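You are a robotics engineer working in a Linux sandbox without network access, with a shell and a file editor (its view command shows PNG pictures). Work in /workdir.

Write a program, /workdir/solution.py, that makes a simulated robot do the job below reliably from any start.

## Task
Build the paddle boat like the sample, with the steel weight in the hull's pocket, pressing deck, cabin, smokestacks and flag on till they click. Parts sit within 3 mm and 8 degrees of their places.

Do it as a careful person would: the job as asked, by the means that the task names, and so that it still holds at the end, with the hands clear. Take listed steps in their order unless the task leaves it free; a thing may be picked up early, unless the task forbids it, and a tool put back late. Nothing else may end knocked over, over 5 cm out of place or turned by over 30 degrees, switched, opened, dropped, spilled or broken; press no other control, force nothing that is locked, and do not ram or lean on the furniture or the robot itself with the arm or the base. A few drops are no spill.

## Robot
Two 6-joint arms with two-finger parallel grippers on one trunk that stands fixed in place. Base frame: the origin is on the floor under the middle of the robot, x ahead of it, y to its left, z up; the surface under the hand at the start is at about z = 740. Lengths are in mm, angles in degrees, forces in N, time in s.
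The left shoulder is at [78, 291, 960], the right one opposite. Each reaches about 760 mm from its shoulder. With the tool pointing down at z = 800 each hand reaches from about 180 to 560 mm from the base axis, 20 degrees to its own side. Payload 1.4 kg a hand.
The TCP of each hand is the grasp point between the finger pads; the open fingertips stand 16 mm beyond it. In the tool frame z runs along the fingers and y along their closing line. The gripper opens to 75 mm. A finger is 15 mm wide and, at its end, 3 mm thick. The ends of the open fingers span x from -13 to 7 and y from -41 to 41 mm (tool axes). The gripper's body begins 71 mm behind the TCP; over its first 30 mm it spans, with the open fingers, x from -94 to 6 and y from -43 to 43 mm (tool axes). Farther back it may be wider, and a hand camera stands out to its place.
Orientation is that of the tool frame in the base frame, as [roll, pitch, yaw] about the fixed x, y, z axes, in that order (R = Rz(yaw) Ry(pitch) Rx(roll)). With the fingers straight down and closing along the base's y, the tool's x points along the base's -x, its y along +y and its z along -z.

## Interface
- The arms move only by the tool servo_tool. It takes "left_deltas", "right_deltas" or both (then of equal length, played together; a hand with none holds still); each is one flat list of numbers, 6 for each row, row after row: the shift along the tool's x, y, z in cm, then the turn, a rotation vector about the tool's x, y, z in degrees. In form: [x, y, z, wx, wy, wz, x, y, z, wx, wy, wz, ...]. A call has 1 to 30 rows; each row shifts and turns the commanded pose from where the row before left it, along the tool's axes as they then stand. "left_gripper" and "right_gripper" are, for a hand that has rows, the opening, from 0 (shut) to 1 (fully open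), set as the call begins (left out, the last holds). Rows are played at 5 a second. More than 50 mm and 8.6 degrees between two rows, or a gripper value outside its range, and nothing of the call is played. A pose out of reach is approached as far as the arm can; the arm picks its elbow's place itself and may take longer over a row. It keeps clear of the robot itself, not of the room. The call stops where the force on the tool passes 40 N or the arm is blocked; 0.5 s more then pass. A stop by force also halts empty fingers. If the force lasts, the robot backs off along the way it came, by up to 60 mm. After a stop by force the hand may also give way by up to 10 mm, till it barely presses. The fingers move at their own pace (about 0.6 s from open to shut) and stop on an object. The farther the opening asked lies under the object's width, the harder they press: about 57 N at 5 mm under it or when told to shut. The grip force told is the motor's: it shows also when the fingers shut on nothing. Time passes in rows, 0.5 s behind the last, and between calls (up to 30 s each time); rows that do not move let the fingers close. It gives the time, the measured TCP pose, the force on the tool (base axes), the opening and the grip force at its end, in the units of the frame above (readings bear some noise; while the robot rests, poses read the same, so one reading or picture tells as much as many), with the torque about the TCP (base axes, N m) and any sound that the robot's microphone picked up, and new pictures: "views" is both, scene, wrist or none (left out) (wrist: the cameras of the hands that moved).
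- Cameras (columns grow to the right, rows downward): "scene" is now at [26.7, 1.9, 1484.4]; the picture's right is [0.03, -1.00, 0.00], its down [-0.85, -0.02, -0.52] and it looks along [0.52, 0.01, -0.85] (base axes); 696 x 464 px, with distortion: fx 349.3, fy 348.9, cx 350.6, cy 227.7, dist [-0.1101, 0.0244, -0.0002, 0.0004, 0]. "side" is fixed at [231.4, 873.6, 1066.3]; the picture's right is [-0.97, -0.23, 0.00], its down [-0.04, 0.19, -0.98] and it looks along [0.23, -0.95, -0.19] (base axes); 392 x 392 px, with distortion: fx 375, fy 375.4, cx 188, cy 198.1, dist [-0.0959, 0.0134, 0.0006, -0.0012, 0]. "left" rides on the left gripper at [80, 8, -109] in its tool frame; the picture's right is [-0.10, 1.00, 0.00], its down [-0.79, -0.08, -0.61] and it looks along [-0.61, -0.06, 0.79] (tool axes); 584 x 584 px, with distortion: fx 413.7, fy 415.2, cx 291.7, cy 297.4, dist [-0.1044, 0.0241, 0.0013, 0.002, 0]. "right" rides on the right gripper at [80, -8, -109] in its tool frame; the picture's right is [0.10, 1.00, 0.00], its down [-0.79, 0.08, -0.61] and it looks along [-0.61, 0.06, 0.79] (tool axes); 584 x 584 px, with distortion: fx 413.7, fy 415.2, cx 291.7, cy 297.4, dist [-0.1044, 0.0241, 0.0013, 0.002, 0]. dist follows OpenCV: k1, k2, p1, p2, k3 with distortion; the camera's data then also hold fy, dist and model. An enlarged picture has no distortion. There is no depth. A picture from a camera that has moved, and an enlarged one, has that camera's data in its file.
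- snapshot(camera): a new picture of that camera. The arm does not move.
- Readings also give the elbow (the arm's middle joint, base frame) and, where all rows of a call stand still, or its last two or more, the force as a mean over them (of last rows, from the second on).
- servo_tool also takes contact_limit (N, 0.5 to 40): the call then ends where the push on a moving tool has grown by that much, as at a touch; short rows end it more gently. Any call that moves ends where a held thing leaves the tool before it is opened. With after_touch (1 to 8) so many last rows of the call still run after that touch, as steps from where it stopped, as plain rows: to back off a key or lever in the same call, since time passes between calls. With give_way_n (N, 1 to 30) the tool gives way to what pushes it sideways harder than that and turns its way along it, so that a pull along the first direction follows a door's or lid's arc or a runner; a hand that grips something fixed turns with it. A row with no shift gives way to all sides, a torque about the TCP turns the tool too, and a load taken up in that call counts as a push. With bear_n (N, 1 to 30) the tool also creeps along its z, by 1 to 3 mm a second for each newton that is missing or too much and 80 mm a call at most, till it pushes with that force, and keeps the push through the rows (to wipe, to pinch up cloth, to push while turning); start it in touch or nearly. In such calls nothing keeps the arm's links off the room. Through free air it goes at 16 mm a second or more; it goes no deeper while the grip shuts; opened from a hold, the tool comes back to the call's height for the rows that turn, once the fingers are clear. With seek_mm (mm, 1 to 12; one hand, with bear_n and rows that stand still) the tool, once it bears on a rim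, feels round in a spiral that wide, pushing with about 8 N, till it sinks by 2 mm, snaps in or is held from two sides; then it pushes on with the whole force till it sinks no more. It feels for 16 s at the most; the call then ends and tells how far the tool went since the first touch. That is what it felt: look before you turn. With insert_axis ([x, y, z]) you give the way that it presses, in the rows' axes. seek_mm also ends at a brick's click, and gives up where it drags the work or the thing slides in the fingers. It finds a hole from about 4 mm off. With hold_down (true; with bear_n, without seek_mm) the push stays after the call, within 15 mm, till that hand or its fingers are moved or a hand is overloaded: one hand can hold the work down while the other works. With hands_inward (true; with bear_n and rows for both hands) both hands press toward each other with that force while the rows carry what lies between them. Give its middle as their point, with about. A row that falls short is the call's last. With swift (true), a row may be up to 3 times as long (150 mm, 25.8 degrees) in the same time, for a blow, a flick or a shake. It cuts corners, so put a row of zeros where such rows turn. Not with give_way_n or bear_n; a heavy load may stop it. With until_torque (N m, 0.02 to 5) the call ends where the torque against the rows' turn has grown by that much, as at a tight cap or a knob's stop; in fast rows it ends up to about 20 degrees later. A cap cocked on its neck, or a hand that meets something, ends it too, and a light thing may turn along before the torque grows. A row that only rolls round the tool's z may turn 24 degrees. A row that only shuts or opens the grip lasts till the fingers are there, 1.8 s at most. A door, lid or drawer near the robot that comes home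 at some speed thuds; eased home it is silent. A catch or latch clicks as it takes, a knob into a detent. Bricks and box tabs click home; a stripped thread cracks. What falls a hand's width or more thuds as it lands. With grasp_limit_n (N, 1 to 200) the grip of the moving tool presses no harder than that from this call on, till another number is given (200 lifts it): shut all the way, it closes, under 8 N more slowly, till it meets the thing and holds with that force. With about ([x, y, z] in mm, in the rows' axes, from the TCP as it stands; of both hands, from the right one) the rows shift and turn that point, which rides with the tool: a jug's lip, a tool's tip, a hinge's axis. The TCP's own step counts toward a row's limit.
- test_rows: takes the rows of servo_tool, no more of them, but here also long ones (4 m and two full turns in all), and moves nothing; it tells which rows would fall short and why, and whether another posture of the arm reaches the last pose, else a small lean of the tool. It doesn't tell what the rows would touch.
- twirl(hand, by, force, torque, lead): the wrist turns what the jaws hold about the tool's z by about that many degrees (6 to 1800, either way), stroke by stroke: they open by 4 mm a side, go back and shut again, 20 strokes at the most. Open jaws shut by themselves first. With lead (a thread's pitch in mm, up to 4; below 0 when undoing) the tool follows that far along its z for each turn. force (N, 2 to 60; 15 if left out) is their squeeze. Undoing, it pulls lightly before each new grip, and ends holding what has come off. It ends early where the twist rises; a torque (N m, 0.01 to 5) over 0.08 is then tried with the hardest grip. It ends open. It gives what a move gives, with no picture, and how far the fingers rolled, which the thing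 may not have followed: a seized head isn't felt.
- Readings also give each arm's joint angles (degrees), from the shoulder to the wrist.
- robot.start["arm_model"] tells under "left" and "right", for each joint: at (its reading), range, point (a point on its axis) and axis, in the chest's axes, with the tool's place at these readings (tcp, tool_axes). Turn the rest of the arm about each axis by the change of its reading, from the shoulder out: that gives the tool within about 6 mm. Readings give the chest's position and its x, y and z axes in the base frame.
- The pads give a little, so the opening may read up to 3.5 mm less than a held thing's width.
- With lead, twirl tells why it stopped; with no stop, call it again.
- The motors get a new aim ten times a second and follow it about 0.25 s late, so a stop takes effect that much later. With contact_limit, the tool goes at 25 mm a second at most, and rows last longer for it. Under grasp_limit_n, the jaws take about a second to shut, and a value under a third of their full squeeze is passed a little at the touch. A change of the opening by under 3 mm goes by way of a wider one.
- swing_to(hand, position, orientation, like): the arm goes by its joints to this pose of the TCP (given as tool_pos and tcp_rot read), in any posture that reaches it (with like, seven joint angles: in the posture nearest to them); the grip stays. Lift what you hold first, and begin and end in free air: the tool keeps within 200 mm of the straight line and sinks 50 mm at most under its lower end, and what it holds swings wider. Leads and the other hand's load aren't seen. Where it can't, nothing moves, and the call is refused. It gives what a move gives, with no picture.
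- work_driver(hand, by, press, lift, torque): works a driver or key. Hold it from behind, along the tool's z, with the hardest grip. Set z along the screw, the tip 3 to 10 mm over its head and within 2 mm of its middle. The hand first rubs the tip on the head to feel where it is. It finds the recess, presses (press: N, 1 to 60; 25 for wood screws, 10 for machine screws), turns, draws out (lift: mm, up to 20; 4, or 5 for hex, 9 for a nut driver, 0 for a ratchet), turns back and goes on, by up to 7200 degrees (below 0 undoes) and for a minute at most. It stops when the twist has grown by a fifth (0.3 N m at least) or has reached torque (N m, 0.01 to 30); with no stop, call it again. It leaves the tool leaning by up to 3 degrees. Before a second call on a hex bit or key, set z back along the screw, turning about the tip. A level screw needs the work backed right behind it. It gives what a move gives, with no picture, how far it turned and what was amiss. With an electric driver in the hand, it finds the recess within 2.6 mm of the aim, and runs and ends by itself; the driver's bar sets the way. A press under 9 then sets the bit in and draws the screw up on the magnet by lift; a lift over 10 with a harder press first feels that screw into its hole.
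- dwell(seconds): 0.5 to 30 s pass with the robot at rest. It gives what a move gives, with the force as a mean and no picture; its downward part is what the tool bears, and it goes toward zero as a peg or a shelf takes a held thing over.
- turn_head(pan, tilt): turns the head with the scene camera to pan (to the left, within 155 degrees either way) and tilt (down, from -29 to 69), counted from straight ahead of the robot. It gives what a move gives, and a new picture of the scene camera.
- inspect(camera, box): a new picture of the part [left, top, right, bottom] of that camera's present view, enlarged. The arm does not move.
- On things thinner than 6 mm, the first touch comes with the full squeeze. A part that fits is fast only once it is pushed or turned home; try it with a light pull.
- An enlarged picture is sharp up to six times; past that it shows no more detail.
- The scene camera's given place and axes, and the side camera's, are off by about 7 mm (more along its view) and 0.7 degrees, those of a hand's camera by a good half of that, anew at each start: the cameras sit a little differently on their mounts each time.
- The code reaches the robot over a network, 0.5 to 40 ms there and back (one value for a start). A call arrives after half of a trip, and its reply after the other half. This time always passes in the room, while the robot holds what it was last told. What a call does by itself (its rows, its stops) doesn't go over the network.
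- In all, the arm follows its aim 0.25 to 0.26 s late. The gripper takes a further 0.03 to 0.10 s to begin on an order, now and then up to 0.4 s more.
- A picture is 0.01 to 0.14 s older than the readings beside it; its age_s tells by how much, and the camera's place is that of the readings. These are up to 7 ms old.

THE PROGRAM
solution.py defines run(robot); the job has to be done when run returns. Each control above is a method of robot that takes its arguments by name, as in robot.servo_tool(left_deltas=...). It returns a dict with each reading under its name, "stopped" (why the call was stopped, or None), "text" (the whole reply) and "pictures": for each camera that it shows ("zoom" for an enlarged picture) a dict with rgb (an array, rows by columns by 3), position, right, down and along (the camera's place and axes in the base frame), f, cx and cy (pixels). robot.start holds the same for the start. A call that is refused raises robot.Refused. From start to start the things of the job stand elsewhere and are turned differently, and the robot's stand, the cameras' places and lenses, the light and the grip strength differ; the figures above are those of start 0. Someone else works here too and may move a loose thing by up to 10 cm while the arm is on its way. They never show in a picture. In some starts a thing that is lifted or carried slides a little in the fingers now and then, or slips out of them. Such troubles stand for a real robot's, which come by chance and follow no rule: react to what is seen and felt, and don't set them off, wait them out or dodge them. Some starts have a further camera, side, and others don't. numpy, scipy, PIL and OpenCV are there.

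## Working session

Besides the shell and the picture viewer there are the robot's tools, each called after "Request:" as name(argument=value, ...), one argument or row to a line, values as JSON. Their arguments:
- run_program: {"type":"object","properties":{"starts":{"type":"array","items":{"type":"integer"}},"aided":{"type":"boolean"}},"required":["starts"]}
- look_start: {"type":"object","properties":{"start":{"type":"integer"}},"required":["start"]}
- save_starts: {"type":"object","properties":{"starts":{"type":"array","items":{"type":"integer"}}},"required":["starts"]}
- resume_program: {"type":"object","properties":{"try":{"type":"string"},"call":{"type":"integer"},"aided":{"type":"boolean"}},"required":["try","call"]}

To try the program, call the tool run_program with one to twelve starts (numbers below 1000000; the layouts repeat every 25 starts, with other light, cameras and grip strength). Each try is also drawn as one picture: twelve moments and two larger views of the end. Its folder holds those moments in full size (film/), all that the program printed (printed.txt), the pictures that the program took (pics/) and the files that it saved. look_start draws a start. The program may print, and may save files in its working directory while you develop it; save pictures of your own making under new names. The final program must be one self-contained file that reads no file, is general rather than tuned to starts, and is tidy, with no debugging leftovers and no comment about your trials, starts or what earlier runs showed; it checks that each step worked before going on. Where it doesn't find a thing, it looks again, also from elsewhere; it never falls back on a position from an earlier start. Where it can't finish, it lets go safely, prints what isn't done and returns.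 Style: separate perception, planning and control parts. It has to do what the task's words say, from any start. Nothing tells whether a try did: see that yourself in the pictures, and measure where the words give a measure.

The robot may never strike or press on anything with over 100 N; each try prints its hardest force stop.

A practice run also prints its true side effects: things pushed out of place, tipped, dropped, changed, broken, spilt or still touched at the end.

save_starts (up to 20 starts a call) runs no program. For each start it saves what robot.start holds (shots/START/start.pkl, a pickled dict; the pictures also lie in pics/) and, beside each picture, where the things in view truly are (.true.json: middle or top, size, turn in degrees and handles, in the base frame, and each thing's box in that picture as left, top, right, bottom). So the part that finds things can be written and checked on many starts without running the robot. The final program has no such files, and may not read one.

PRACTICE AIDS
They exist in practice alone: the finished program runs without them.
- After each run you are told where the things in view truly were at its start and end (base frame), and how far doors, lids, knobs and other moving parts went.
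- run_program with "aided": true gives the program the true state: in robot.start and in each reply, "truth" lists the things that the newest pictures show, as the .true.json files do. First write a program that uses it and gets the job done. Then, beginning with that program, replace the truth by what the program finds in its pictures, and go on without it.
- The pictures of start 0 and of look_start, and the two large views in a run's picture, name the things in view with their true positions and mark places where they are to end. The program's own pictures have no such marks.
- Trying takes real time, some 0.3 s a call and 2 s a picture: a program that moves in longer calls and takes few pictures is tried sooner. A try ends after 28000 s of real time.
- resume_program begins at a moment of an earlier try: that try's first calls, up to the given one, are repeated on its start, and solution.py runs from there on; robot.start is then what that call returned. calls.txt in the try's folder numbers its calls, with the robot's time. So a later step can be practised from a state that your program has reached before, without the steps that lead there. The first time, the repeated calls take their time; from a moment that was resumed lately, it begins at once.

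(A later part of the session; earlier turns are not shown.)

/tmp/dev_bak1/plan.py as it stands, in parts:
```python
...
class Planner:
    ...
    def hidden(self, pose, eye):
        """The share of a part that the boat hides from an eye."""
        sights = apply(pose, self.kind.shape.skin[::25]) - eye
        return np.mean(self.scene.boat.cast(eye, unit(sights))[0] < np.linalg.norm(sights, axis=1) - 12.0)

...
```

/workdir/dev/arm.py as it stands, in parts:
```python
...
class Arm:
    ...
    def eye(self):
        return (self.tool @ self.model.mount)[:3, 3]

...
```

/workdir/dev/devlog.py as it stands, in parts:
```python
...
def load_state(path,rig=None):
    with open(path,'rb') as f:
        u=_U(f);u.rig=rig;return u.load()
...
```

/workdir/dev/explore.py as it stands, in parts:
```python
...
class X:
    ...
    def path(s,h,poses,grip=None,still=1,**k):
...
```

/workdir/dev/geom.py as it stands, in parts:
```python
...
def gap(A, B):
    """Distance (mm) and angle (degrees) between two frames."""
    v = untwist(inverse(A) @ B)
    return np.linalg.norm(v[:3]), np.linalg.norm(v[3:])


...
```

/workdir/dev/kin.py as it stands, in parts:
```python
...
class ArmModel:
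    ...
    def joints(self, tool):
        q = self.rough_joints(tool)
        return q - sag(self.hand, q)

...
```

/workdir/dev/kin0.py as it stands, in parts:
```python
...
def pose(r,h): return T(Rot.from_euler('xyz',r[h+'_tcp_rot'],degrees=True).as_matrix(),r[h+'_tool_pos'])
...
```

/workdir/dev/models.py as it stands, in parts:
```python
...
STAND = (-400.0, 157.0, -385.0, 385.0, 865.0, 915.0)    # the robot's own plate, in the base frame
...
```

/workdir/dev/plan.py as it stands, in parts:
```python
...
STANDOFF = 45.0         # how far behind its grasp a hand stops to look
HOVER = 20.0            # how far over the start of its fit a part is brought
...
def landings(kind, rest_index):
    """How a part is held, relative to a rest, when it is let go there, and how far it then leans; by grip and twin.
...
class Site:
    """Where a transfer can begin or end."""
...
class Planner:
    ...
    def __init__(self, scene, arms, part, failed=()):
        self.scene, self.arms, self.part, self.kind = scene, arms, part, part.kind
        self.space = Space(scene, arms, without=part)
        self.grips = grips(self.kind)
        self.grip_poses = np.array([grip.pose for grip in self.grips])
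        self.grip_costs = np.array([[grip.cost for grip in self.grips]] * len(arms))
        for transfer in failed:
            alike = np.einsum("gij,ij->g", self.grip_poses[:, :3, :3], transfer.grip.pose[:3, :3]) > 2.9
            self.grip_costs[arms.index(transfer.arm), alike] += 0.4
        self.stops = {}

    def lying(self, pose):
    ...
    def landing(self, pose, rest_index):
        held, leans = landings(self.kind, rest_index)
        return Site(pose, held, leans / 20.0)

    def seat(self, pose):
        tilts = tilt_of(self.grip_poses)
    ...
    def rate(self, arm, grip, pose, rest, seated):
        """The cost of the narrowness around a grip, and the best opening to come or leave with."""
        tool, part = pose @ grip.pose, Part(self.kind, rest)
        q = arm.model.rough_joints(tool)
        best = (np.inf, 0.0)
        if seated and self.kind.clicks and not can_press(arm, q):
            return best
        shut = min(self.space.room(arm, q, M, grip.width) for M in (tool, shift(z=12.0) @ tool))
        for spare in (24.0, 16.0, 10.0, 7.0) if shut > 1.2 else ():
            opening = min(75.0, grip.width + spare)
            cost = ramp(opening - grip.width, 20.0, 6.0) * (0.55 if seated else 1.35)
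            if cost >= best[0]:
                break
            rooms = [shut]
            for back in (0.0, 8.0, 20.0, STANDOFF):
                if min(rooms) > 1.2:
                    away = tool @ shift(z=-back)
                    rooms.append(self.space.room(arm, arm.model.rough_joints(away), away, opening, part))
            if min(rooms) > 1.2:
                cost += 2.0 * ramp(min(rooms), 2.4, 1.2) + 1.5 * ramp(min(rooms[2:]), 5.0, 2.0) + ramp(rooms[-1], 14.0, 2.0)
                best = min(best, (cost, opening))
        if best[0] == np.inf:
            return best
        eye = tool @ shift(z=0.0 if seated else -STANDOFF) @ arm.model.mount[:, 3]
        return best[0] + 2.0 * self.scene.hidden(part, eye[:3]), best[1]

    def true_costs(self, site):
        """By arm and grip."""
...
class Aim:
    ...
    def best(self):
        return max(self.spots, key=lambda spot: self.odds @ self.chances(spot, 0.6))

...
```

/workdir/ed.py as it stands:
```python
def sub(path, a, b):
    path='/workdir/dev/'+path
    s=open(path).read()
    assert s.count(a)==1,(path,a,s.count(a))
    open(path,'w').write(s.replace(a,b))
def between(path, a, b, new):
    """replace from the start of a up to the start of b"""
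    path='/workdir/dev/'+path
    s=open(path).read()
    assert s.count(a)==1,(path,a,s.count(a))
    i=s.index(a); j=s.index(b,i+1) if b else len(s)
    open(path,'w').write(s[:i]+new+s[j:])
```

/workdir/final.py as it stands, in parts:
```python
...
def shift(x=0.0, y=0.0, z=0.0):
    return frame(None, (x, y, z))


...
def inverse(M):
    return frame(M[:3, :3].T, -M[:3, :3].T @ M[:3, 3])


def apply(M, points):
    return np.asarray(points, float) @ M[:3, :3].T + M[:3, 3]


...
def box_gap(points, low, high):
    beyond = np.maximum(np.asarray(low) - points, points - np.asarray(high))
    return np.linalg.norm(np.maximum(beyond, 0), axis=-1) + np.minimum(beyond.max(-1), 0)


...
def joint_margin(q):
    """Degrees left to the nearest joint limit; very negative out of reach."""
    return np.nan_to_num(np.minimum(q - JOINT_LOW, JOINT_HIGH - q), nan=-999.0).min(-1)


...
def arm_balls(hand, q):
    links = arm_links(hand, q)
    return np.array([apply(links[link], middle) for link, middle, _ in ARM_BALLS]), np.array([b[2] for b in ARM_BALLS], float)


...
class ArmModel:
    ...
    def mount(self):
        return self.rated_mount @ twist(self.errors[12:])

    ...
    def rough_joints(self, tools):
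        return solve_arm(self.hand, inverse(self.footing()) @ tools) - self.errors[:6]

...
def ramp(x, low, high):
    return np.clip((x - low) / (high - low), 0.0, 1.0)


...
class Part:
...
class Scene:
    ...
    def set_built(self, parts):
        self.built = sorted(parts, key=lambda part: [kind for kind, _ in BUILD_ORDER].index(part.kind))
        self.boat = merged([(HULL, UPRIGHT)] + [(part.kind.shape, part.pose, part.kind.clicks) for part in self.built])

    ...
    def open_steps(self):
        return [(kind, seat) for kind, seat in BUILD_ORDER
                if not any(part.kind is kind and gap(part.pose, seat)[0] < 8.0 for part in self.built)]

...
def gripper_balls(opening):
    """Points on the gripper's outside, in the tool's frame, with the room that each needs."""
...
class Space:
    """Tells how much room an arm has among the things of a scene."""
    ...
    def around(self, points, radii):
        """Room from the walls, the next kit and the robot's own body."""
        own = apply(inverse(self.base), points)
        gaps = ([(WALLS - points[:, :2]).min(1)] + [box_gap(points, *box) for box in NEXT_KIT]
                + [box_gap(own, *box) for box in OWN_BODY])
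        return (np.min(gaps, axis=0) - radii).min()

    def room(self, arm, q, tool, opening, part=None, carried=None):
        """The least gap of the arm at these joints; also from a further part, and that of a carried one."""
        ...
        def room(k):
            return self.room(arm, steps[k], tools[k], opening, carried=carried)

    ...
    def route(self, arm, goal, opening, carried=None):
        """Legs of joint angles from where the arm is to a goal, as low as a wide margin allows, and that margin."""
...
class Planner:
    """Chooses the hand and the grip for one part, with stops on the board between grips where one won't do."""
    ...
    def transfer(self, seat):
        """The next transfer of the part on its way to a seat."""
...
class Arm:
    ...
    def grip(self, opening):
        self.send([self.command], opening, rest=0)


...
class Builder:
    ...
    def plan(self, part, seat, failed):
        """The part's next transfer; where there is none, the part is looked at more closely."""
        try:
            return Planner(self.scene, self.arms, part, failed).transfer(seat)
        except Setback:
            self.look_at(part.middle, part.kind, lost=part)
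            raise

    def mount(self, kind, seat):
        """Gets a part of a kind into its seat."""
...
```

```bash
cd /workdir; cat t29.py; cat dev/kin.py | sed -n 1,169p; cat > t30.py <<'E'
import sys;sys.path.insert(0,'dev')
from task import *
d=load_state('runs/043_start252/c189.pkl')
scene=d['eyes']['scene'];scene.set_built(scene.built);arms=d['b']['arms']
kind,seat=scene.open_steps()[0]
part=min((p for p in scene.loose if p.kind is kind),key=lambda p:gap(p.pose,seat)[0])
for p in scene.loose: print(p.kind.name,p.middle)
t=Planner(scene,arms,part).transfer(seat)
arm=t.arm
print(arm.hand,t.cost,t.drop.pose[:3,3],t.pick.pose[:3,3])
tool=t.pick.pose@t.grip.pose
scene.loose.remove(part)
arm.held=Part(kind,inverse(t.grip.pose));arm.opening=26
arm.q=arm.joints(shift(z=14)@tool);arm.slack=np.zeros(6)
goal=arm.joints(shift(z=HOVER)@t.drop.pose@t.grip.pose)
print(arm.q,goal)
sp=Space(scene,arms)
for s in np.linspace(0,1,11):
    q=arm.q+(goal-arm.q)*s;T=arm.model.tool(q)
    print(q,T[:3,3],sp.room(arm,q,T,26,carried=arm.held))
try: print(sp.route(arm,goal,26,arm.held))
except Setback as e: print(e)
E
python t30.py
```

```text
import sys,glob,time;sys.path.insert(0,'/workdir/dev')
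from task import *
from devlog import load_state
from multiprocessing import Pool
def one(D):
    d=load_state(sorted(glob.glob(D+'/c*.pkl'))[-1]);scene=d['eyes']['scene'];arms=d['b']['arms'];out=[]
    for k in range(2,8):
        if k==3: continue
        scene.loose=[];scene.set_built(Part(*s) for s in BUILD_ORDER)
        seat=scene.loosen(scene.built[k]);t0=time.time()
        try:
            t=Planner(scene,arms,scene.loose[0]).transfer(seat)
            out.append('%s %s w%d c%.1f %s %.0fs'%(scene.loose[0].kind.name[:5],t.arm.hand[0],t.grip.width,t.cost,'' if t.final else 'MOVE',time.time()-t0))
        except Setback as e: out.append('%s NONE'%scene.loose[0].kind.name[:5])
    return D[5:]+' '+' | '.join(out)
if __name__=='__main__':
    with Pool(4) as p:
        for r in p.imap(one,sorted(glob.glob('runs/03[67]*'))): print(r,flush=True)
import numpy as np
from copy import copy
from geom import *

HANDS = ("left", "right")
SIDE = {"left": -1.0, "right": 1.0}
JOINT_LOW = np.array([-148.0, -88.0, 24.0, -88.0, 2.0, -118.0])
JOINT_HIGH = np.array([173.0, 118.0, 175.0, 88.0, 178.0, 118.0])
UPPER_ARM, FOREARM, FOREARM_BEND = 264.0, np.hypot(245.0, 60.0), np.degrees(np.arctan2(60.0, 245.0))
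WRIST_LINK, TOOL_LENGTH, TOOL_CRANK = 74.0, 166.3, 44.0
TOOL_DOWN = np.diag([-1.0, 1.0, -1.0, 1.0])


def arm_root(hand):
    return np.array([60.0, -300.0 * SIDE[hand], 960.0])


def arm_links(hand, q):
    """Frames behind each of the six joints, then the tool's frame."""
    s = SIDE[hand]
    steps = (frame(None, arm_root(hand)) @ turn(2, s * q[0]),
             shift(20.0) @ turn(1, q[1]),
             shift(z=UPPER_ARM) @ turn(1, q[2] - 90),
             shift(245.0, 0, 60.0) @ turn(1, q[3] - 90),
             shift(z=-WRIST_LINK) @ turn(0, -s * (q[4] - 90)),
             turn(2, -s * q[5]),
             shift(-TOOL_CRANK, 0, -TOOL_LENGTH) @ TOOL_DOWN)
    links, M = [], np.eye(4)
    for step in steps:
        M = M @ step
        links.append(M)
    return links


def forward(hand, q):
    return arm_links(hand, q)[-1]


def solve_arm(hand, tools):
    """Joint angles for one tool frame or a stack of them; NaN where the arm is too short."""
    tools = np.asarray(tools)
    s = SIDE[hand]
    x, z, p = tools[..., :3, 0], tools[..., :3, 2], tools[..., :3, 3]
    w = p - TOOL_CRANK * x - TOOL_LENGTH * z - arm_root(hand)
    azimuth = np.arctan2(w[..., 1], w[..., 0])
    out = np.stack([np.cos(azimuth), np.sin(azimuth), 0 * azimuth], -1)
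    across = np.stack([-np.sin(azimuth), np.cos(azimuth), 0 * azimuth], -1)
    lean = np.arctan2((z * out).sum(-1), -z[..., 2])
    swing = np.arcsin(np.clip((z * across).sum(-1), -1, 1))
    ahead = out * np.cos(lean)[..., None] + np.sin(lean)[..., None] * np.array([0, 0, 1.0])
    roll = np.arctan2((x * np.cross(z, ahead)).sum(-1), -(x * ahead).sum(-1))
    r = np.hypot(w[..., 0], w[..., 1]) - 20.0 - WRIST_LINK * np.sin(lean)
    h = w[..., 2] + WRIST_LINK * np.cos(lean)
    with np.errstate(invalid="ignore"):
        bend = np.arccos((r * r + h * h - UPPER_ARM ** 2 - FOREARM ** 2) / (2 * UPPER_ARM * FOREARM))
    shoulder = np.degrees(np.arctan2(r, h) - np.arctan2(FOREARM * np.sin(bend), UPPER_ARM + FOREARM * np.cos(bend)))
    elbow = np.degrees(bend) + FOREARM_BEND
    return np.stack([s * np.degrees(azimuth), shoulder, elbow, 180 - np.degrees(lean) - shoulder - elbow,
                     90 - s * np.degrees(swing), -s * np.degrees(roll)], -1)


def joint_margin(q):
    """Degrees left to the nearest joint limit; very negative out of reach."""
    return np.nan_to_num(np.minimum(q - JOINT_LOW, JOINT_HIGH - q), nan=-999.0).min(-1)


def joint_axes(hand, links):
    s = SIDE[hand]
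    axes = [s * links[0][:3, 2], links[1][:3, 1], links[2][:3, 1], links[3][:3, 1], -s * links[4][:3, 0], -s * links[5][:3, 2]]
    return np.array(axes), np.array([link[:3, 3] for link in links[:6]])


def jacobian(hand, q, point):
    """Shift (mm) of a point in the tool's frame, and turn (degrees), for a degree at each joint; in the base's axes."""
    links = arm_links(hand, q)
    axes, origins = joint_axes(hand, links)
    return np.vstack([np.radians(np.cross(axes, apply(links[-1], point) - origins)).T, axes.T])


STIFFNESS = np.radians([80.0, 80.0, 80.0, 10.0, 10.0, 10.0])    # N m for each degree between command and joint
DEAD_BAND = np.array([0.25, 0.8, 0.65, 0.48, 0.42, 0.43])       # degrees of command that friction swallows
BACKLASH = np.array([0.155, 0.04, 0.015, 0.03, 0.07, 0.07])
FLEX = np.array([0.0, 0.045, 0.03, 0.25, 0.7, 0.0])             # degrees of unread sag for each N m
MASSES = ((1, 1.3, (0, 0, 132)), (2, 1.0, (125, 0, 45)), (3, 0.45, (30, 0, -55)), (4, 0.4, (0, 0, 0)), (5, 0.7, (0, 0, -70)))
# Balls that cover the arm down to the gripper's body: link, middle, radius.
ARM_BALLS = ([(1, (0, 0, z), 55) for z in (0, 70, 140, 200, 264)]
             + [(2, (x, 0, 60 * x / 245), 48) for x in (60, 120, 185, 245)]
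             + [(3, (20, 0, -74), 42), (3, (95, 0, -74), 34), (5, (0, 0, -45), 42)])


def sag(hand, q):
    links = arm_links(hand, q)
    axes, origins = joint_axes(hand, links)
    load = np.zeros(6)
    for link, mass, middle in MASSES:
        lever = apply(links[link], middle) - origins[:link + 1]
        load[:link + 1] += 9.81e-3 * mass * (lever[:, 0] * axes[:link + 1, 1] - lever[:, 1] * axes[:link + 1, 0])
    return FLEX * load


def push_offset(hand, q, point, force):
    """How far the joints' commands must lie beyond the joints for a point of the tool to push with a force."""
    return np.degrees(jacobian(hand, q, point)[:3].T @ force) / 1000.0 / STIFFNESS


def arm_balls(hand, q):
    links = arm_links(hand, q)
    return np.array([apply(links[link], middle) for link, middle, _ in ARM_BALLS]), np.array([b[2] for b in ARM_BALLS], float)


MODEL_SPREAD = np.array([0.4, 0.4, 0.4, 3, 3, 3, 12, 12, 10, 0.5, 0.5, 0.8, 0.6, 0.6, 0.8, 0.15, 0.15, 0.15])


class ArmModel:
    """Where the hand and its camera truly are for given readings, learnt from the camera's sightings of the boats.

    The unknowns are the joints' offsets, the error in the shoulder's place and that in the camera's mount."""

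    def __init__(self, hand, base, mount):
        self.hand, self.base, self.rated_mount = hand, base, mount
        self.errors = np.r_[np.zeros(10), -1.0, np.zeros(7)]
        self.covariance = np.diag(MODEL_SPREAD ** 2)

    def doubted(self):
        """The same model, but far less sure of itself."""
        model = copy(self)
        model.covariance = self.covariance + np.diag(np.r_[0.3 * MODEL_SPREAD[:12], np.zeros(6)] ** 2)
        return model

    def footing(self, errors=None):
        errors = self.errors if errors is None else errors
        root = shift(*arm_root(self.hand))
        return self.base @ root @ twist(errors[6:12]) @ inverse(root)

    @property
    def mount(self):
        return self.rated_mount @ twist(self.errors[12:])

    def tool(self, q):
        return self.footing() @ forward(self.hand, q + self.errors[:6] + sag(self.hand, q))

    def eye(self, q):
        return (self.tool(q) @ self.mount)[:3, 3]

    def rough_joints(self, tools):
        return solve_arm(self.hand, inverse(self.footing()) @ tools) - self.errors[:6]

    def joints(self, tool):
        q = self.rough_joints(tool)
        return q - sag(self.hand, q)

    def expect(self, q):
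        """The camera's pose, its covariance, and how it changes with each unknown."""
        bent = q + sag(self.hand, q)

        def camera(errors):
            return self.footing(errors) @ forward(self.hand, bent + errors[:6]) @ self.rated_mount @ twist(errors[12:])

        M = camera(self.errors)
        J = np.array([untwist(inverse(M) @ camera(self.errors + step)) for step in 0.01 * np.eye(18)]).T / 0.01
        return M, J @ self.covariance @ J.T + np.diag([0.6, 0.6, 0.6, 0.15, 0.15, 0.15]) ** 2, J

    def learn(self, q, seen, covariance):
        """Takes in a camera pose that was fitted with the expected one as its prior."""
        M, expected, J = self.expect(q)
        gain = self.covariance @ J.T @ np.linalg.inv(expected)
        self.errors = self.errors + gain @ untwist(inverse(M) @ seen)
        self.covariance = self.covariance - gain @ (expected - covariance) @ gain.T
        self.covariance += np.diag(np.r_[[0.02] * 6, [0.15] * 3, [0.02] * 3, [0.0] * 6] ** 2)
smokestack [-46.1 -72.2   9.2]
flag [76.7 74.  23.5]
smokestack [ 18.4 -64.1  13.5]
right 4.191956795904261 [ 234.8 -106.8    8.9] [-34.  -78.4   8.9]
[ 11.8  35.1 105.5  43.9  85.4  79.2] [-59.8  24.9 142.6  43.1  67.1  34.1]
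[ 11.8  35.1 105.5  43.9  85.4  79.2] [-47.6 -76.   38.9] 11.498894499935837
[  4.7  34.1 109.2  43.8  83.6  74.7] [ -9.9 -54.9  34.9] -6.156227058048552
[ -2.5  33.  112.9  43.8  81.7  70.2] [ 28.  -40.5  32.1] -4.84396660420294
[ -9.7  32.  116.6  43.7  79.9  65.7] [ 64.8 -32.3  30.3] -2.372079984292818
[-16.8  31.  120.3  43.6  78.1  61.2] [ 99.7 -29.9  29.6] 2.7494970972402157
[-24.   30.  124.1  43.5  76.2  56.7] [131.8 -32.7  29.8] 3.439653782784145
[-31.2  29.  127.8  43.4  74.4  52.1] [160.5 -39.7  31.1] -11.108500133757204
[-38.3  28.  131.5  43.3  72.6  47.6] [185.1 -50.3  33.2] -8.320605832189656
[-45.5  27.  135.2  43.2  70.7  43.1] [205.3 -63.3  36.3] -1.3458450503706842
[-52.7  25.9 138.9  43.2  68.9  38.6] [220.9 -78.   40.1] 10.829021145800652
[-59.8  24.9 142.6  43.1  67.1  34.1] [231.9 -93.4  44.8] 5.14155294356155
there is no free way
```

```bash
cd /workdir; cat >> t30.py <<'E'
def parts(q):
    tool=arm.model.tool(q)
    points, radii = gripper_balls(26)
    P=apply(tool,points)
    balls, sizes = (a[2:] for a in arm_balls(arm.hand, q))
    others, other_sizes = sp.other_arm[arm.hand]
    apart = np.linalg.norm(balls[:, None] - others, axis=2) - sizes[:, None] - other_sizes
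    B=apply(sp.base,balls)
    own=apply(inverse(sp.base),P)
    return dict(around=sp.around(P,radii)-2,own=[(box_gap(own,*b)-radii).min() for b in OWN_BODY],arm=sp.around(B,sizes),apart=apart.min()-30,low=(B[:,2]-sizes).min()-40,room=sp.room(arm,q,tool,26,carried=arm.held),jm=joint_margin(q),base=apply(inverse(sp.base),tool[:3,3]))
T=arm.model.tool(goal)
for up in (0,20,40,80,120):
    print(up,{k:np.round(v,1) for k,v in parts(arm.model.rough_joints(shift(z=up)@T)).items()})
print(STAND)
E
python t30.py | tail -6; cat dev/scene.py
```

```text
0 {'around': np.float64(4.5), 'own': array([  6.5, 280. ]), 'arm': np.float64(23.5), 'apart': np.float64(532.2), 'low': np.float64(33.8), 'room': np.float64(4.5), 'jm': np.float64(32.3), 'base': array([ 186.9, -360. ,  795.9])}
20 {'around': np.float64(-10.3), 'own': array([ -8.3, 280. ]), 'arm': np.float64(23.6), 'apart': np.float64(522.2), 'low': np.float64(53.8), 'room': np.float64(-10.3), 'jm': np.float64(32.8), 'base': array([ 186.9, -360. ,  815.9])}
40 {'around': np.float64(-16.5), 'own': array([-14.5, 280. ]), 'arm': np.float64(23.7), 'apart': np.float64(512.7), 'low': np.float64(73.8), 'room': np.float64(-16.5), 'jm': np.float64(33.8), 'base': array([ 186.9, -360. ,  835.9])}
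80 {'around': np.float64(-4.1), 'own': array([ -2.1, 280.1]), 'arm': np.float64(33.8), 'apart': np.float64(495.7), 'low': np.float64(113.7), 'room': np.float64(-4.1), 'jm': np.float64(23.3), 'base': array([ 186.9, -360.1,  875.8])}
120 {'around': np.float64(0.7), 'own': array([  2.7, 280.2]), 'arm': np.float64(59.9), 'apart': np.float64(482.4), 'low': np.float64(153.7), 'room': np.float64(0.7), 'jm': np.float64(12.6), 'base': array([ 186.9, -360.2,  915.8])}
(-400.0, 157.0, -385.0, 385.0, 865.0, 915.0)
from fit import *
from models import *
from kin import *


def within(box, points, margin=0.0):
    x, y = points[..., 0], points[..., 1]
    return (x > box[0] - margin) & (x < box[1] + margin) & (y > box[2] - margin) & (y < box[3] + margin)


def ground(points, margin=0.0):
    """Height of the board or the table under each point."""
    return np.where(within(BOARD, points, margin), 0.0, TABLE_TOP)


def off_board(point):
    """The direction that leads off the board at the edge nearest to a point."""
    x, y, _ = point
    return np.array([(-1, 0, 0), (1, 0, 0), (0, -1, 0), (0, 1, 0)])[np.argmax([BOARD[0] - x, x - BOARD[1], BOARD[2] - y, y - BOARD[3]])]


def nearest_twin(kind, pose, seat):
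    return min((seat @ twin for twin in kind.twins), key=lambda twin: gap(pose, twin)[1])


def seat_error(kind, pose, seat):
    """How a part lies off its seat: sideways and upward in mm, and the angle."""
    def off_axis(axis):
        return np.degrees(np.arccos(min(1.0, abs(pose[:3, axis] @ seat[:3, axis]))))

    angle = gap(pose, nearest_twin(kind, pose, seat))[1] if kind.axis is None else off_axis(kind.axis)
    if kind is WEIGHT:
        angle = max(off_axis(0), angle / 2)     # its roll is seen only half as well
    return np.linalg.norm(pose[:2, 3] - seat[:2, 3]), pose[2, 3] - seat[2, 3], angle


def unspun(kind, pose, like):
    """A part's pose; if the part is round, turned about its axis to lie like another."""
    return pose if kind.axis is None else pose @ turn(kind.axis, untwist(inverse(pose) @ like)[3 + kind.axis])


def along_sight(pose, eye, rise):
    """The shift along the line of sight that makes a pose rise by that much."""
    ray = pose[:3, 3] - eye
    return ray * rise / ray[2]


def laid(pose, rest):
    """A pose brought to the height and the level of a rest."""
    miss = offset(rest, pose)
    return frame(turn(2, miss[5])[:3, :3] @ rest[:3, :3], rest[:3, 3] + [*miss[:2], 0])


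def started(part, seat):
    """Whether a part lies in the fit of a seat, so that it need not be lifted."""
    aside, above, angle = seat_error(part.kind, part.pose, seat)
    if part.kind is FLAG:
        angle = FLAG.lean(part.pose)    # it can still be turned on its peg
    depth = min(part.kind.lead - part.kind.bite, 10.0 if part.kind.clicks else 3.0)
    return part.kind is not WEIGHT and aside < (4.5 if part.kind is AXLE else 2.2) and above < depth and angle < 5.0


class Part:
    def __init__(self, kind, pose, score=0.0):
        self.kind, self.pose, self.score = kind, pose, score
        self.plain = False          # whether a hand's camera has had a plain view of it
        self.felt = np.zeros(3)     # what touch has added to its seen place in the hand

    @property
    def middle(self):
        return apply(self.pose, self.kind.shape.centre)

    def body(self):
        return Body(self.kind.shape, [self.pose], matched=False)


class Scene:
    """What is known of the bench: the robot's base in the hull's frame, the loose parts and the boat so far."""

    def __init__(self, base):
        self.base, self.loose, self.built = base, [], []
        self.boat = HULL

    def set_built(self, parts):
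        self.built = sorted(parts, key=lambda part: [kind for kind, _ in BUILD_ORDER].index(part.kind))
        self.boat = merged([(HULL, UPRIGHT)] + [(part.kind.shape, part.pose, part.kind.clicks) for part in self.built])

    def loosen(self, seated):
        """Makes the boat's part in a seat count as loose again; returns that seat."""
        self.set_built(part for part in self.built if gap(part.pose, seated.pose)[0] > 1.0)
        self.loose.append(Part(seated.kind, seated.pose))
        return seated.pose

    def open_steps(self):
        return [(kind, seat) for kind, seat in BUILD_ORDER
                if not any(part.kind is kind and gap(part.pose, seat)[0] < 8.0 for part in self.built)]

    def clicks(self):
        return sum(part.kind.clicks for part in self.built)

    def levels(self):
        """The heights on the boat at which a dropped part can come to lie."""
        kinds = [part.kind for part in self.built]
        return (DECK_TOP, ROOF_TOP if CABIN in kinds else DECK_TOP + 11.7) if DECK in kinds else (5.0, HULL.high[2])

    def lacking(self, kind):
        """How many parts of a kind are not accounted for."""
        return sum(k is kind for k, _ in BUILD_ORDER) - sum(part.kind is kind for part in self.loose + self.built)

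    def bodies(self, without=None, matched=False):
        """All that can show in a picture; the two boats can serve to place the camera."""
        return ([Body(self.boat, [UPRIGHT], matched), Body(SAMPLE_BOAT, [UPRIGHT], matched), Body(FITTINGS, [UPRIGHT], False)]
                + [part.body() for part in self.loose if part is not without])

    def hidden(self, part, eye):
        """The share of a part that the boat hides from an eye."""
        sights = apply(part.pose, part.kind.shape.skin[::25]) - eye
        return np.mean(self.boat.cast(eye, unit(sights))[0] < np.linalg.norm(sights, axis=1) - 12.0)

    def robot_body(self, joints):
        """The robot's stand and arms, as far as they hide the bench from the head."""
        shape = Shape()
        shape.slab(rectangle(*STAND[:4]), *STAND[4:], GREY)
        cube = np.array([(x, y, z) for x in (-1, 1) for y in (-1, 1) for z in (-1, 1)])
        for hand, q in joints.items():
            balls = [middle + 0.65 * radius * cube for middle, radius in zip(*arm_balls(hand, q))]
            for a, b in zip(balls, balls[1:]):
                shape.solid(np.vstack([a, b]), GREY)
        return Body(shape.done(), [self.base], matched=False)


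def resting(shape, M, level=None):
    """The poses in which a shape with this turn and middle can lie: flat, or leaning over the board's edge."""
    middle = apply(M, shape.centre)
    if level is not None:
        return [shift(z=level - apply(M, shape.vertices)[:, 2].min()) @ M]
    skin = apply(M, shape.skin[::1 + len(shape.skin) // 1500]) - middle
    low = skin[skin[:, 2] < skin[:, 2].min() + 2.5]
    on_board = within(BOARD, low + middle)
    poses = []
    if within(BOARD, middle + low.mean(0), 4.0):
        poses += resting(shape, M, 0.0)
    if not within(BOARD, low + middle, -6.0).any():
        poses += resting(shape, M, TABLE_TOP)
    if on_board.all() or not on_board.any():
        return poses or resting(shape, M, TABLE_TOP)
    outward = off_board(middle + low[~on_board].mean(0))
    if (low[on_board] @ outward).max() < 12:
        axis = np.cross([0, 0, 1], outward)
        for angle in np.arange(4, 46, 2):
            R = rotvec(np.radians(angle) * axis)
            points = skin @ R.T + middle
            floor = ground(points)
            rise = floor - points[:, 2]
            if floor[rise.argmax()] < 0:
                poses.append(frame(R, middle + [0, 0, rise.max()]) @ shift(*-middle) @ M)
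                break
    return poses or resting(shape, M, TABLE_TOP)


def propped(kind, M):
    """Other poses in which a part that reaches over the board's edge could lean on it."""
    points = apply(M, kind.shape.vertices)
    if within(BOARD, points).all() or not within(BOARD, points, 12.0).any():
        return []
    outward = off_board(points.mean(0))
    foot = points[np.argmax(points @ (outward - [0, 0, 0.5]))]
    return [shift(*foot[:2], TABLE_TOP) @ frame(rotvec(np.radians(angle) * np.cross([0, 0, 1], outward))) @ shift(*-foot) @ M
            for angle in ((-10, 10) if kind.lean(M) > 5.0 else (12, 24))]
```

```bash
cd /workdir; grep -h "Setback\|Stopped\|Not done\|nowhere" runs/03[0-9]*/printed.txt runs/04*/printed.txt | sort | uniq -c | sort -rn; grep -l "no free way" runs/*/printed.txt; grep -h " route " runs/03[67]*/log.txt runs/043*/log.txt | awk '{print $5}' | sort | uniq -c; cat dev/eyes.py
```

```text
      9 Setback: there is no free way.
      9 Setback: the smokestack has not clicked on.
      9 Setback: no grip reaches the paddle wheel axle.
      9 Not done: paddle wheel axle, deck, life ring, cabin, smokestack, smokestack, flag.
      6 Setback: the deck is not where it was.
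      4 Setback: the steel weight is not where it was.
      3 Setback: the smokestack is not where it was.
      3 Setback: the life ring is not where it was.
      2 Stopped: the smokestack could not be fitted.
      2 Setback: the steel weight lies otherwise than planned.
      2 Setback: the steel weight does not go in.
      2 Setback: the paddle wheel axle is not where it was.
      2 Setback: the life ring lies otherwise than planned.
      1 Stopped: the paddle wheel axle could not be fitted.
      1 Setback: the steel weight does not go down.
      1 Setback: the life ring does not sit right.
      1 Setback: the life ring does not show in the hand.
      1 Setback: the flag does not sit right.
      1 Setback: the cabin is not where it was.
      1 Setback: stopped in row 8 (left hand): the held thing left the tool; the commanded pose is now the measured one.
      1 Setback: stopped in row 2 (right hand): the arm was blocked; the commanded pose is now the measured one.
      1 Setback: stopped in row 15 (left hand): the held thing left the tool; the commanded pose is now the measured one.
      1 Setback: stopped in row 12 (left hand): the held thing left the tool; the commanded pose is now the measured one.
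      1 Setback: no grip reaches the life ring.
      1 Not done: smokestack, smokestack, flag.
      1 Not done: smokestack, flag.
      1 Not done: paddle wheel axle.
runs/018_start55/printed.txt
runs/025_start113/printed.txt
runs/043_start252/printed.txt
     11 12.00
     25 22.00
   1082 32.00
from see import *
from arm import *

SEARCH_ORDER = (CABIN, AXLE, STACK, RING, FLAG, DECK, WEIGHT)
HEAD_TILT = 57.0
FAINT, CLOSE_SURE, HELD_SURE = 0.4, 0.48, 0.36     # scores of a fit: worth a closer look, and good enough
HIDDEN = 0.6                                # the hidden share of a part from which on it can't be fitted
AXLE_NEARER = 0.7                           # how much nearer than it is the axle looks to the head
HELD = (3.0, 0.7, 3.0, 2.0, 8.0, 2.0)       # how a part may lie between the pads, in the tool's axes
UNMOVED = (0.3, 0.3, 0.3, 0.5, 1.0, 0.5)    # how it may lie if it has not slid since the last look
SEATED = (1.0, 2.0, 0.4, 1.0, 2.0, 1.5)     # how it may lie in a loose fit
SET_DOWN = (2.0, 2.0, 1.2, 4.0, 4.0, 6.0)   # how a part may lie just after it was let go


def table_points(step):
    x, y = np.meshgrid(np.arange(TABLE[0], TABLE[1] - 20, step), np.arange(TABLE[2], TABLE[3] + 1, step))
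    return np.c_[x.ravel(), y.ravel(), np.zeros(x.size)]


def corners_of(kind, pose, margin=0.0):
    low, high = kind.shape.low - margin, kind.shape.high + margin
    return apply(pose, [(x, y, z) for x in (low[0], high[0]) for y in (low[1], high[1]) for z in (low[2], high[2])])


def best_fit(finder, part, spread, carrier=()):
    """Fits a part and the camera, starting from where the part was and, if need be, from around there."""
    kind, camera = part.kind, finder.picture.chain[0]
    starts = [(part.pose, np.zeros(6))]
    if carrier:
        starts += [(part.pose, (0, 0, 0, 0, angle, 0)) for angle in (-15, 15)]
    elif not part.plain:
        view = unit(camera.M[:3, 3] - part.middle)
        starts += [(pose, np.zeros(6)) for pose in propped(kind, part.pose) if (pose @ inverse(part.pose))[:3, 2] @ view > 0.25]
    starts += [(part.pose, aside) for aside in 6.0 * np.vstack([np.eye(3, 6), -np.eye(3, 6)])]
    first, tries = camera.M, []
    for guess, aside in starts:
        camera.M = first
        tries.append((finder.fit(kind, guess, spread, carrier, aside), camera.M, camera.covariance, finder.matches))
        if tries[-1][0].score > (0.62 if part.plain and not carrier else kind.plain):
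            break
    seen, camera.M, camera.covariance, finder.matches = max(tries, key=lambda fit: fit[0].score)
    return seen


def outline_support(matches):
    """The share of all the matched outlines that the picture bears out; little outline counts as little support."""
    lengths = np.array([match.lengths[match.outline].sum() for match in matches])
    return lengths @ [match.support() for match in matches] / (lengths.sum() + 60.0)


class Eyes:
    """Takes the pictures, and from them keeps the scene and the arms' models true. It moves no arm."""

    def __init__(self, rig):
        self.rig, self.scene = rig, None
        self.lenses = rig.robot.start["pictures"]
        self.white = {}
        self.unseen = table_points(20.0)

    def head_view(self, pan):
        return self.rig.call("turn_head", pan=float(pan), tilt=HEAD_TILT)["pictures"]["scene"]

    def find_hull(self):
        """The robot's base in the hull's frame, roughly."""
        for pan in (0, -40, 40):
            data = self.head_view(pan)
            for hull in Finder(Picture(data, white=whiteness(data["rgb"])), [], BOARD_HEIGHT).find(EMPTY_HULL):
                return inverse(hull.pose)
        raise Setback("the hull is not in sight")

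    def head_picture(self, base, boat):
        """A sharp picture of the whole bench, placed by the boats, with the base that follows from it."""
        x, y, _ = inverse(base)[:3, 3]
        lens = self.head_view(np.degrees(np.arctan2(y, x)))
        points = np.vstack([table_points(20.0) + [0, 0, z] for z in (TABLE_TOP, 40.0)])
        pixels = lens_pixels(lens, apply(inverse(base @ reported_pose(lens)), points))
        size = np.array(lens["rgb"].shape[1::-1])
        tile, low, high = size // 4, np.maximum(pixels.min(0), 0), np.minimum(pixels.max(0), size)
        counts = np.ceil((high - low - 10) / (tile - 10)).astype(int)
        tiles = []
        for left in np.linspace(low[0], high[0] - tile[0], counts[0]):
            for top in np.linspace(low[1], high[1] - tile[1], counts[1]):
                corner = np.maximum([left, top], 0).astype(int)
                if ((pixels > corner) & (pixels < corner + tile)).all(1).sum() > 5:
                    tiles.append(self.rig.call("inspect", camera="scene", box=np.r_[corner, corner + tile].tolist())["pictures"]["zoom"])
        picture, base, support = place_head(mosaic(tiles), base, boat)
        log("head", support)  # dev
        if support < 0.4:
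            raise Setback("the boat does not look as it should")
        return picture, base

    def survey(self):
        """Finds the loose parts with the head camera. The arms must be parked."""
        if self.scene is None:
            picture, base = self.head_picture(self.find_hull(), HULL)
            self.scene = Scene(base)
        else:
            picture, _ = self.head_picture(self.scene.base, self.scene.boat)
        scene = self.scene
        earlier, scene.loose = scene.loose, []
        robot = scene.robot_body({hand: arm.q for hand, arm in self.rig.arms.items()})
        finder = Finder(picture, scene.bodies() + [robot])
        for kind in SEARCH_ORDER:
            scene.loose += finder.find(kind, scene.lacking(kind))
        for kind, seat in scene.open_steps()[:1]:
            if scene.lacking(kind):
                seen = finder.fit(kind, seat, SET_DOWN)
                log("at seat", kind.name, seen.score, seen.pose[:3, 3] - seat[:3, 3])  # dev
                scene.loose += [seen] if seen.score > kind.sure else []
        points = table_points(20.0)
        pixels = picture.project(points)
        self.unseen = points[~picture.inside(pixels) | (cast(picture, scene.bodies()[:2] + [robot], pixels)[2] >= 0)]
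        for part in earlier:
            if scene.lacking(part.kind) and all(np.linalg.norm(part.middle - other.middle) > 17 for other in scene.loose):
                scene.loose.append(part)
        log_survey(picture, scene)  # dev

    def review(self):
        """Looks at the boat with the head. A part that a later step has shifted in its loose fit counts as loose again."""
        scene = self.scene
        picture, _ = self.head_picture(scene.base, scene.boat)
        for kind, seat in BUILD_ORDER:
            if kind in (AXLE, RING):
                part = next(part for part in scene.built if part.kind is kind)
                scene.set_built(other for other in scene.built if other is not part)
                finder = Finder(picture, scene.bodies())
                seen = finder.fit(kind, part.pose, SEATED)
                if kind is AXLE:
                    seen.pose = shift(*AXLE_NEARER * unit(scene.base[:3, 3] * [-1, -1, 0])) @ seen.pose
                log("REVIEW", kind.name, seen.score, seen.pose[:3, 3] - seat[:3, 3])  # dev
                log_picture("review", picture, finder.matches, False)  # dev
                if seen.score > HELD_SURE and np.hypot(*seat_error(kind, seen.pose, seat)[:2]) < 2.1:
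                    scene.set_built(scene.built + [part])
                else:
                    scene.loose.append(seen)

    def hand_bodies(self, arm, camera, matched=False):
        tool = [camera, inverse(arm.model.mount)]
        return ([Body(shape, tool + [shift(y=side * arm.opening / 2)], matched) for side, shape in FINGERS.items()]
                + [Body(CARRIAGE, tool, False)])

    def hand_picture(self, arm, focus=None):
        """A picture from a hand's camera, enlarged on some points or whole, and that camera's pose to be fitted."""
        expected, covariance, _ = arm.model.expect(arm.angles)
        camera = Pose(expected, covariance)
        camera.M = arm.bias @ expected
        lens = self.lenses[arm.hand]
        if focus is None:
            data = self.rig.call("snapshot", camera=arm.hand)["pictures"][arm.hand]
        else:
            size = lens["rgb"].shape[0]
            pixels = np.clip(lens_pixels(lens, apply(inverse(camera.M), focus)), 0, size)
            half = np.clip(np.ptp(pixels, axis=0).max() / 2, size / 7, size / 2)
            middle = np.clip((pixels.min(0) + pixels.max(0)) / 2, half, size - half)
            corner = (middle - half).astype(int)
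            data = self.rig.call("inspect", camera=arm.hand, box=np.r_[corner, corner + int(2 * half)].tolist())["pictures"]["zoom"]
        white = self.white.setdefault(arm.hand, whiteness(data["rgb"]))
        dump_view(data, arm, self, camera)  # dev
        return Picture(data, [camera], white), camera

    def accept(self, arm, camera):
        """Takes a fitted camera as the truth of where the hand is."""
        log("  camera", untwist(inverse(camera.prior) @ camera.M))  # dev
        arm.model.learn(arm.angles, camera.M, camera.covariance)
        arm.bias = camera.M @ inverse(arm.model.expect(arm.angles)[0])

    def fit_mount(self, arm, picture):
        """Finds how the camera sits on the hand, from the open fingers in its picture."""
        mount = Pose(arm.model.rated_mount, [2.5, 2.5, 4.0, 0.3, 0.3, 0.3])
        chain, picture.chain = picture.chain, [mount]
        matches = align([picture], [Body(shape, [shift(y=side * arm.opening / 2)]) for side, shape in FINGERS.items()]
                        + [Body(CARRIAGE, [UPRIGHT], False)], (25.0, 15.0, 8.0, 5.0))
        log("mount", untwist(inverse(mount.prior) @ mount.M), np.array([100 * m.support(2.5) for m in matches]))  # dev
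        log_picture("mount", picture, matches)  # dev
        arm.model.rated_mount, picture.chain = mount.M, chain

    def sight_boats(self, arm, first=False):
        """Learns where the hand is from the boats in its picture; tells whether they were seen well."""
        picture, camera = self.hand_picture(arm)
        if first:
            self.fit_mount(arm, picture)
            camera = Pose(*arm.model.expect(arm.angles)[:2])
            picture.chain = [camera]
        bodies, hand = self.scene.bodies(matched=True), self.hand_bodies(arm, camera)
        recentre(picture, camera, bodies[:2], hand)
        matches = align([picture], bodies + hand, (20.0, 12.0, 7.0, 4.0, 3.0))
        support = outline_support(matches)
        log("boats", support)  # dev
        log_picture("boats", picture, matches)  # dev
        if support > 0.55:
            self.accept(arm, camera)
        return support > 0.55

    def place_camera(self, arm, picture, screens):
        """Fits a hand's camera to the boats, with some bodies in the way; returns the boats as bodies.

        Where they do not show as expected, the arm's model is doubted and they are sought farther off."""
        camera, boats = picture.chain[0], self.scene.bodies(matched=True)[:2]
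        start, reaches = camera.M, scale_at(picture, arm.tool[:3, 3]) * np.array([7.0, 4.0, 2.0, 1.0])
        matches = align([picture], boats + screens, reaches[2:], 250)
        best = (outline_support(matches), camera.M, camera.information, arm.model)
        doubted = arm.model.doubted()
        for by_colour in (False, True):
            if matches and best[0] < 0.65:
                camera.M, camera.information = start, np.linalg.inv(doubted.expect(arm.angles)[1])
                if by_colour:
                    recentre(picture, camera, boats, screens)
                support = outline_support(align([picture], boats + screens, reaches, 250))
                if support > max(best[0] + 0.12, 0.45):
                    best = (support, camera.M, camera.information, doubted)
        log("  placed", best[0], best[3] is doubted, untwist(inverse(start) @ best[1]))  # dev
        support, camera.M, camera.information, arm.model = best
        return self.scene.bodies(matched=support > 0.25)[:2]

    def finder(self, arm, focus, part):
        """A finder for one part, loose or held, in an enlarged picture from a hand's camera."""
        picture, camera = self.hand_picture(arm, focus)
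        others = self.scene.bodies(part)[2:] + self.hand_bodies(arm, camera)
        own = Body(part.kind.shape, [camera, inverse(arm.model.mount), part.pose], False) if part is arm.held else part.body()
        return Finder(picture, self.place_camera(arm, picture, others + [own]) + others)

    def sight(self, arm, part, spread=None):
        """Fits a part that is not in the hand, starting from where it was; tells whether it is there.

        One that the boat hides is taken to be there."""
        finder = self.finder(arm, corners_of(part.kind, part.pose, 14.0 if spread is None else 25.0), part)
        if self.scene.hidden(part, arm.eye) > HIDDEN:
            return self.take(arm, finder, part, Part(part.kind, part.pose, 1.0), CLOSE_SURE)
        return self.take(arm, finder, part, best_fit(finder, part, spread), CLOSE_SURE)

    def sight_held(self, arm, seat):
        """Fits the part in the hand, together with the boat under it; tells whether it is there."""
        part, kind = arm.held, arm.held.kind
        placed = Part(kind, arm.tool @ part.pose)
        finder = self.finder(arm, np.vstack([corners_of(kind, placed.pose, 8.0), corners_of(kind, seat, 24.0)]), part)
        camera = finder.picture.chain[0]
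        carrier = [camera, inverse(arm.model.mount)]
        guess = Part(kind, shift(*-part.felt) @ part.pose, 1.0)
        if self.scene.hidden(placed, arm.eye) > HIDDEN / 2:
            seen = guess
        elif not part.score:
            seen = best_fit(finder, guess, HELD, carrier)
        else:
            seen = finder.fit(kind, guess.pose, UNMOVED, carrier)
            if seen.score < part.score - 0.15 or np.any(np.array(gap(seen.pose, guess.pose)) > (0.4, 1.2)):
                slid = best_fit(finder, guess, HELD, carrier)
                seen = slid if slid.score > seen.score + 0.05 else seen
        return self.take(arm, finder, part, Part(kind, shift(*part.felt) @ seen.pose, seen.score), HELD_SURE)

    def take(self, arm, finder, part, seen, least):
        """Takes a sighting as the truth about a part and the hand, if it is good enough."""
        log("sight", part.kind.name, seen.score, untwist(inverse(part.pose) @ seen.pose), np.array([100 * m.support() for m in finder.matches]))  # dev
        log_picture(part.kind.name, finder.picture, finder.matches)  # dev
        if seen.score > least:
            part.pose, part.score = unspun(part.kind, seen.pose, part.pose), seen.score
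            part.plain |= seen.score > part.kind.plain
            self.accept(arm, finder.picture.chain[0])
        return seen.score > least

    def search(self, arm, kind, lost=None):
        """Looks for a part of a kind in the whole of a hand's picture; enters it in the scene if a closer look agrees."""
        picture, camera = self.hand_picture(arm)
        if lost in self.scene.loose:
            self.scene.loose.remove(lost)
        self.place_camera(arm, picture, self.scene.bodies()[2:] + self.hand_bodies(arm, camera))
        picture.chain = [camera.M]
        bodies = self.scene.bodies() + self.hand_bodies(arm, camera.M)
        log_picture("search", picture, [])  # dev
        for level in (None,) + self.scene.levels() * bool(picture.inside(picture.project(HULL.centre))):
            spread = level and LEANING
            for part in Finder(picture, bodies, level).find(kind, 2, FAINT, spread):
                log("search", level, kind.name, part.score, part.middle)  # dev
                if level is None or box_gap(part.middle[:2], HULL.low[:2], HULL.high[:2]) < 5.0:
                    finder = self.finder(arm, corners_of(kind, part.pose, 14.0), part)
                    if self.take(arm, finder, part, best_fit(finder, part, spread), kind.sure):
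                        return self.scene.loose.append(part)
```

```bash
cd /workdir; cp -r dev /tmp/dev_bak7; python - <<'E'
from ed import *
sub('dev/plan.py','''            self.grip_costs[arms.index(transfer.arm), alike] += 0.4
        self.stops = {}
''','''            self.grip_costs[arms.index(transfer.arm), alike] += 0.4
        self.failed, self.stops = failed, {}
''')
sub('dev/plan.py','''        held, leans = landings(self.kind, rest_index)
        return Site(pose, held, leans / 20.0)
''','''        held, leans = landings(self.kind, rest_index)
        failures = sum(gap(pose, transfer.drop.rest)[0] < 40.0 for transfer in self.failed)
        return Site(pose, held, leans / 20.0 + 0.6 * failures)
''')
sub('dev/plan.py','''        eye = tool @ shift(z=0.0 if seated else -STANDOFF) @ arm.model.mount[:, 3]
        return best[0] + 2.0 * self.scene.hidden(part, eye[:3]), best[1]
''','''        eye = tool @ shift(z=0.0 if seated else -STANDOFF) @ arm.model.mount[:, 3]
        overhead = self.space.room(arm, q, shift(z=2 * HOVER) @ tool, grip.width)
        return best[0] + 2.0 * self.scene.hidden(part, eye[:3]) + 4.0 * ramp(overhead - shut, -0.5, -4.0), best[1]
''')
E
grep -n "def ramp" -A4 dev/geom.py; python t30.py 2>&1 | head -22
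```

```text
smokestack [-46.1 -72.2   9.2]
flag [76.7 74.  23.5]
smokestack [ 18.4 -64.1  13.5]
right 4.191956795904261 [ 234.8 -106.8    8.9] [-34.  -78.4   8.9]
[ 11.8  35.1 105.5  43.9  85.4  79.2] [-59.8  24.9 142.6  43.1  67.1  34.1]
[ 11.8  35.1 105.5  43.9  85.4  79.2] [-47.6 -76.   38.9] 11.498894499935837
[  4.7  34.1 109.2  43.8  83.6  74.7] [ -9.9 -54.9  34.9] -6.156227058048552
[ -2.5  33.  112.9  43.8  81.7  70.2] [ 28.  -40.5  32.1] -4.84396660420294
[ -9.7  32.  116.6  43.7  79.9  65.7] [ 64.8 -32.3  30.3] -2.372079984292818
[-16.8  31.  120.3  43.6  78.1  61.2] [ 99.7 -29.9  29.6] 2.7494970972402157
[-24.   30.  124.1  43.5  76.2  56.7] [131.8 -32.7  29.8] 3.439653782784145
[-31.2  29.  127.8  43.4  74.4  52.1] [160.5 -39.7  31.1] -11.108500133757204
[-38.3  28.  131.5  43.3  72.6  47.6] [185.1 -50.3  33.2] -8.320605832189656
[-45.5  27.  135.2  43.2  70.7  43.1] [205.3 -63.3  36.3] -1.3458450503706842
[-52.7  25.9 138.9  43.2  68.9  38.6] [220.9 -78.   40.1] 10.829021145800652
[-59.8  24.9 142.6  43.1  67.1  34.1] [231.9 -93.4  44.8] 5.14155294356155
there is no free way
0 {'around': np.float64(4.5), 'own': array([  6.5, 280. ]), 'arm': np.float64(23.5), 'apart': np.float64(532.2), 'low': np.float64(33.8), 'room': np.float64(4.5), 'jm': np.float64(32.3), 'base': array([ 186.9, -360. ,  795.9])}
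20 {'around': np.float64(-10.3), 'own': array([ -8.3, 280. ]), 'arm': np.float64(23.6), 'apart': np.float64(522.2), 'low': np.float64(53.8), 'room': np.float64(-10.3), 'jm': np.float64(32.8), 'base': array([ 186.9, -360. ,  815.9])}
40 {'around': np.float64(-16.5), 'own': array([-14.5, 280. ]), 'arm': np.float64(23.7), 'apart': np.float64(512.7), 'low': np.float64(73.8), 'room': np.float64(-16.5), 'jm': np.float64(33.8), 'base': array([ 186.9, -360. ,  835.9])}
80 {'around': np.float64(-4.1), 'own': array([ -2.1, 280.1]), 'arm': np.float64(33.8), 'apart': np.float64(495.7), 'low': np.float64(113.7), 'room': np.float64(-4.1), 'jm': np.float64(23.3), 'base': array([ 186.9, -360.1,  875.8])}
120 {'around': np.float64(0.7), 'own': array([  2.7, 280.2]), 'arm': np.float64(59.9), 'apart': np.float64(482.4), 'low': np.float64(153.7), 'room': np.float64(0.7), 'jm': np.float64(12.6), 'base': array([ 186.9, -360.2,  915.8])}Traceback (most recent call last):
  File "<stdin>", line 2, in <module>
  File "/workdir/ed.py", line 3, in sub
    s=open(path).read()
      ~~~~^^^^^^
FileNotFoundError: [Errno 2] No such file or directory: '/workdir/dev/dev/plan.py'
```

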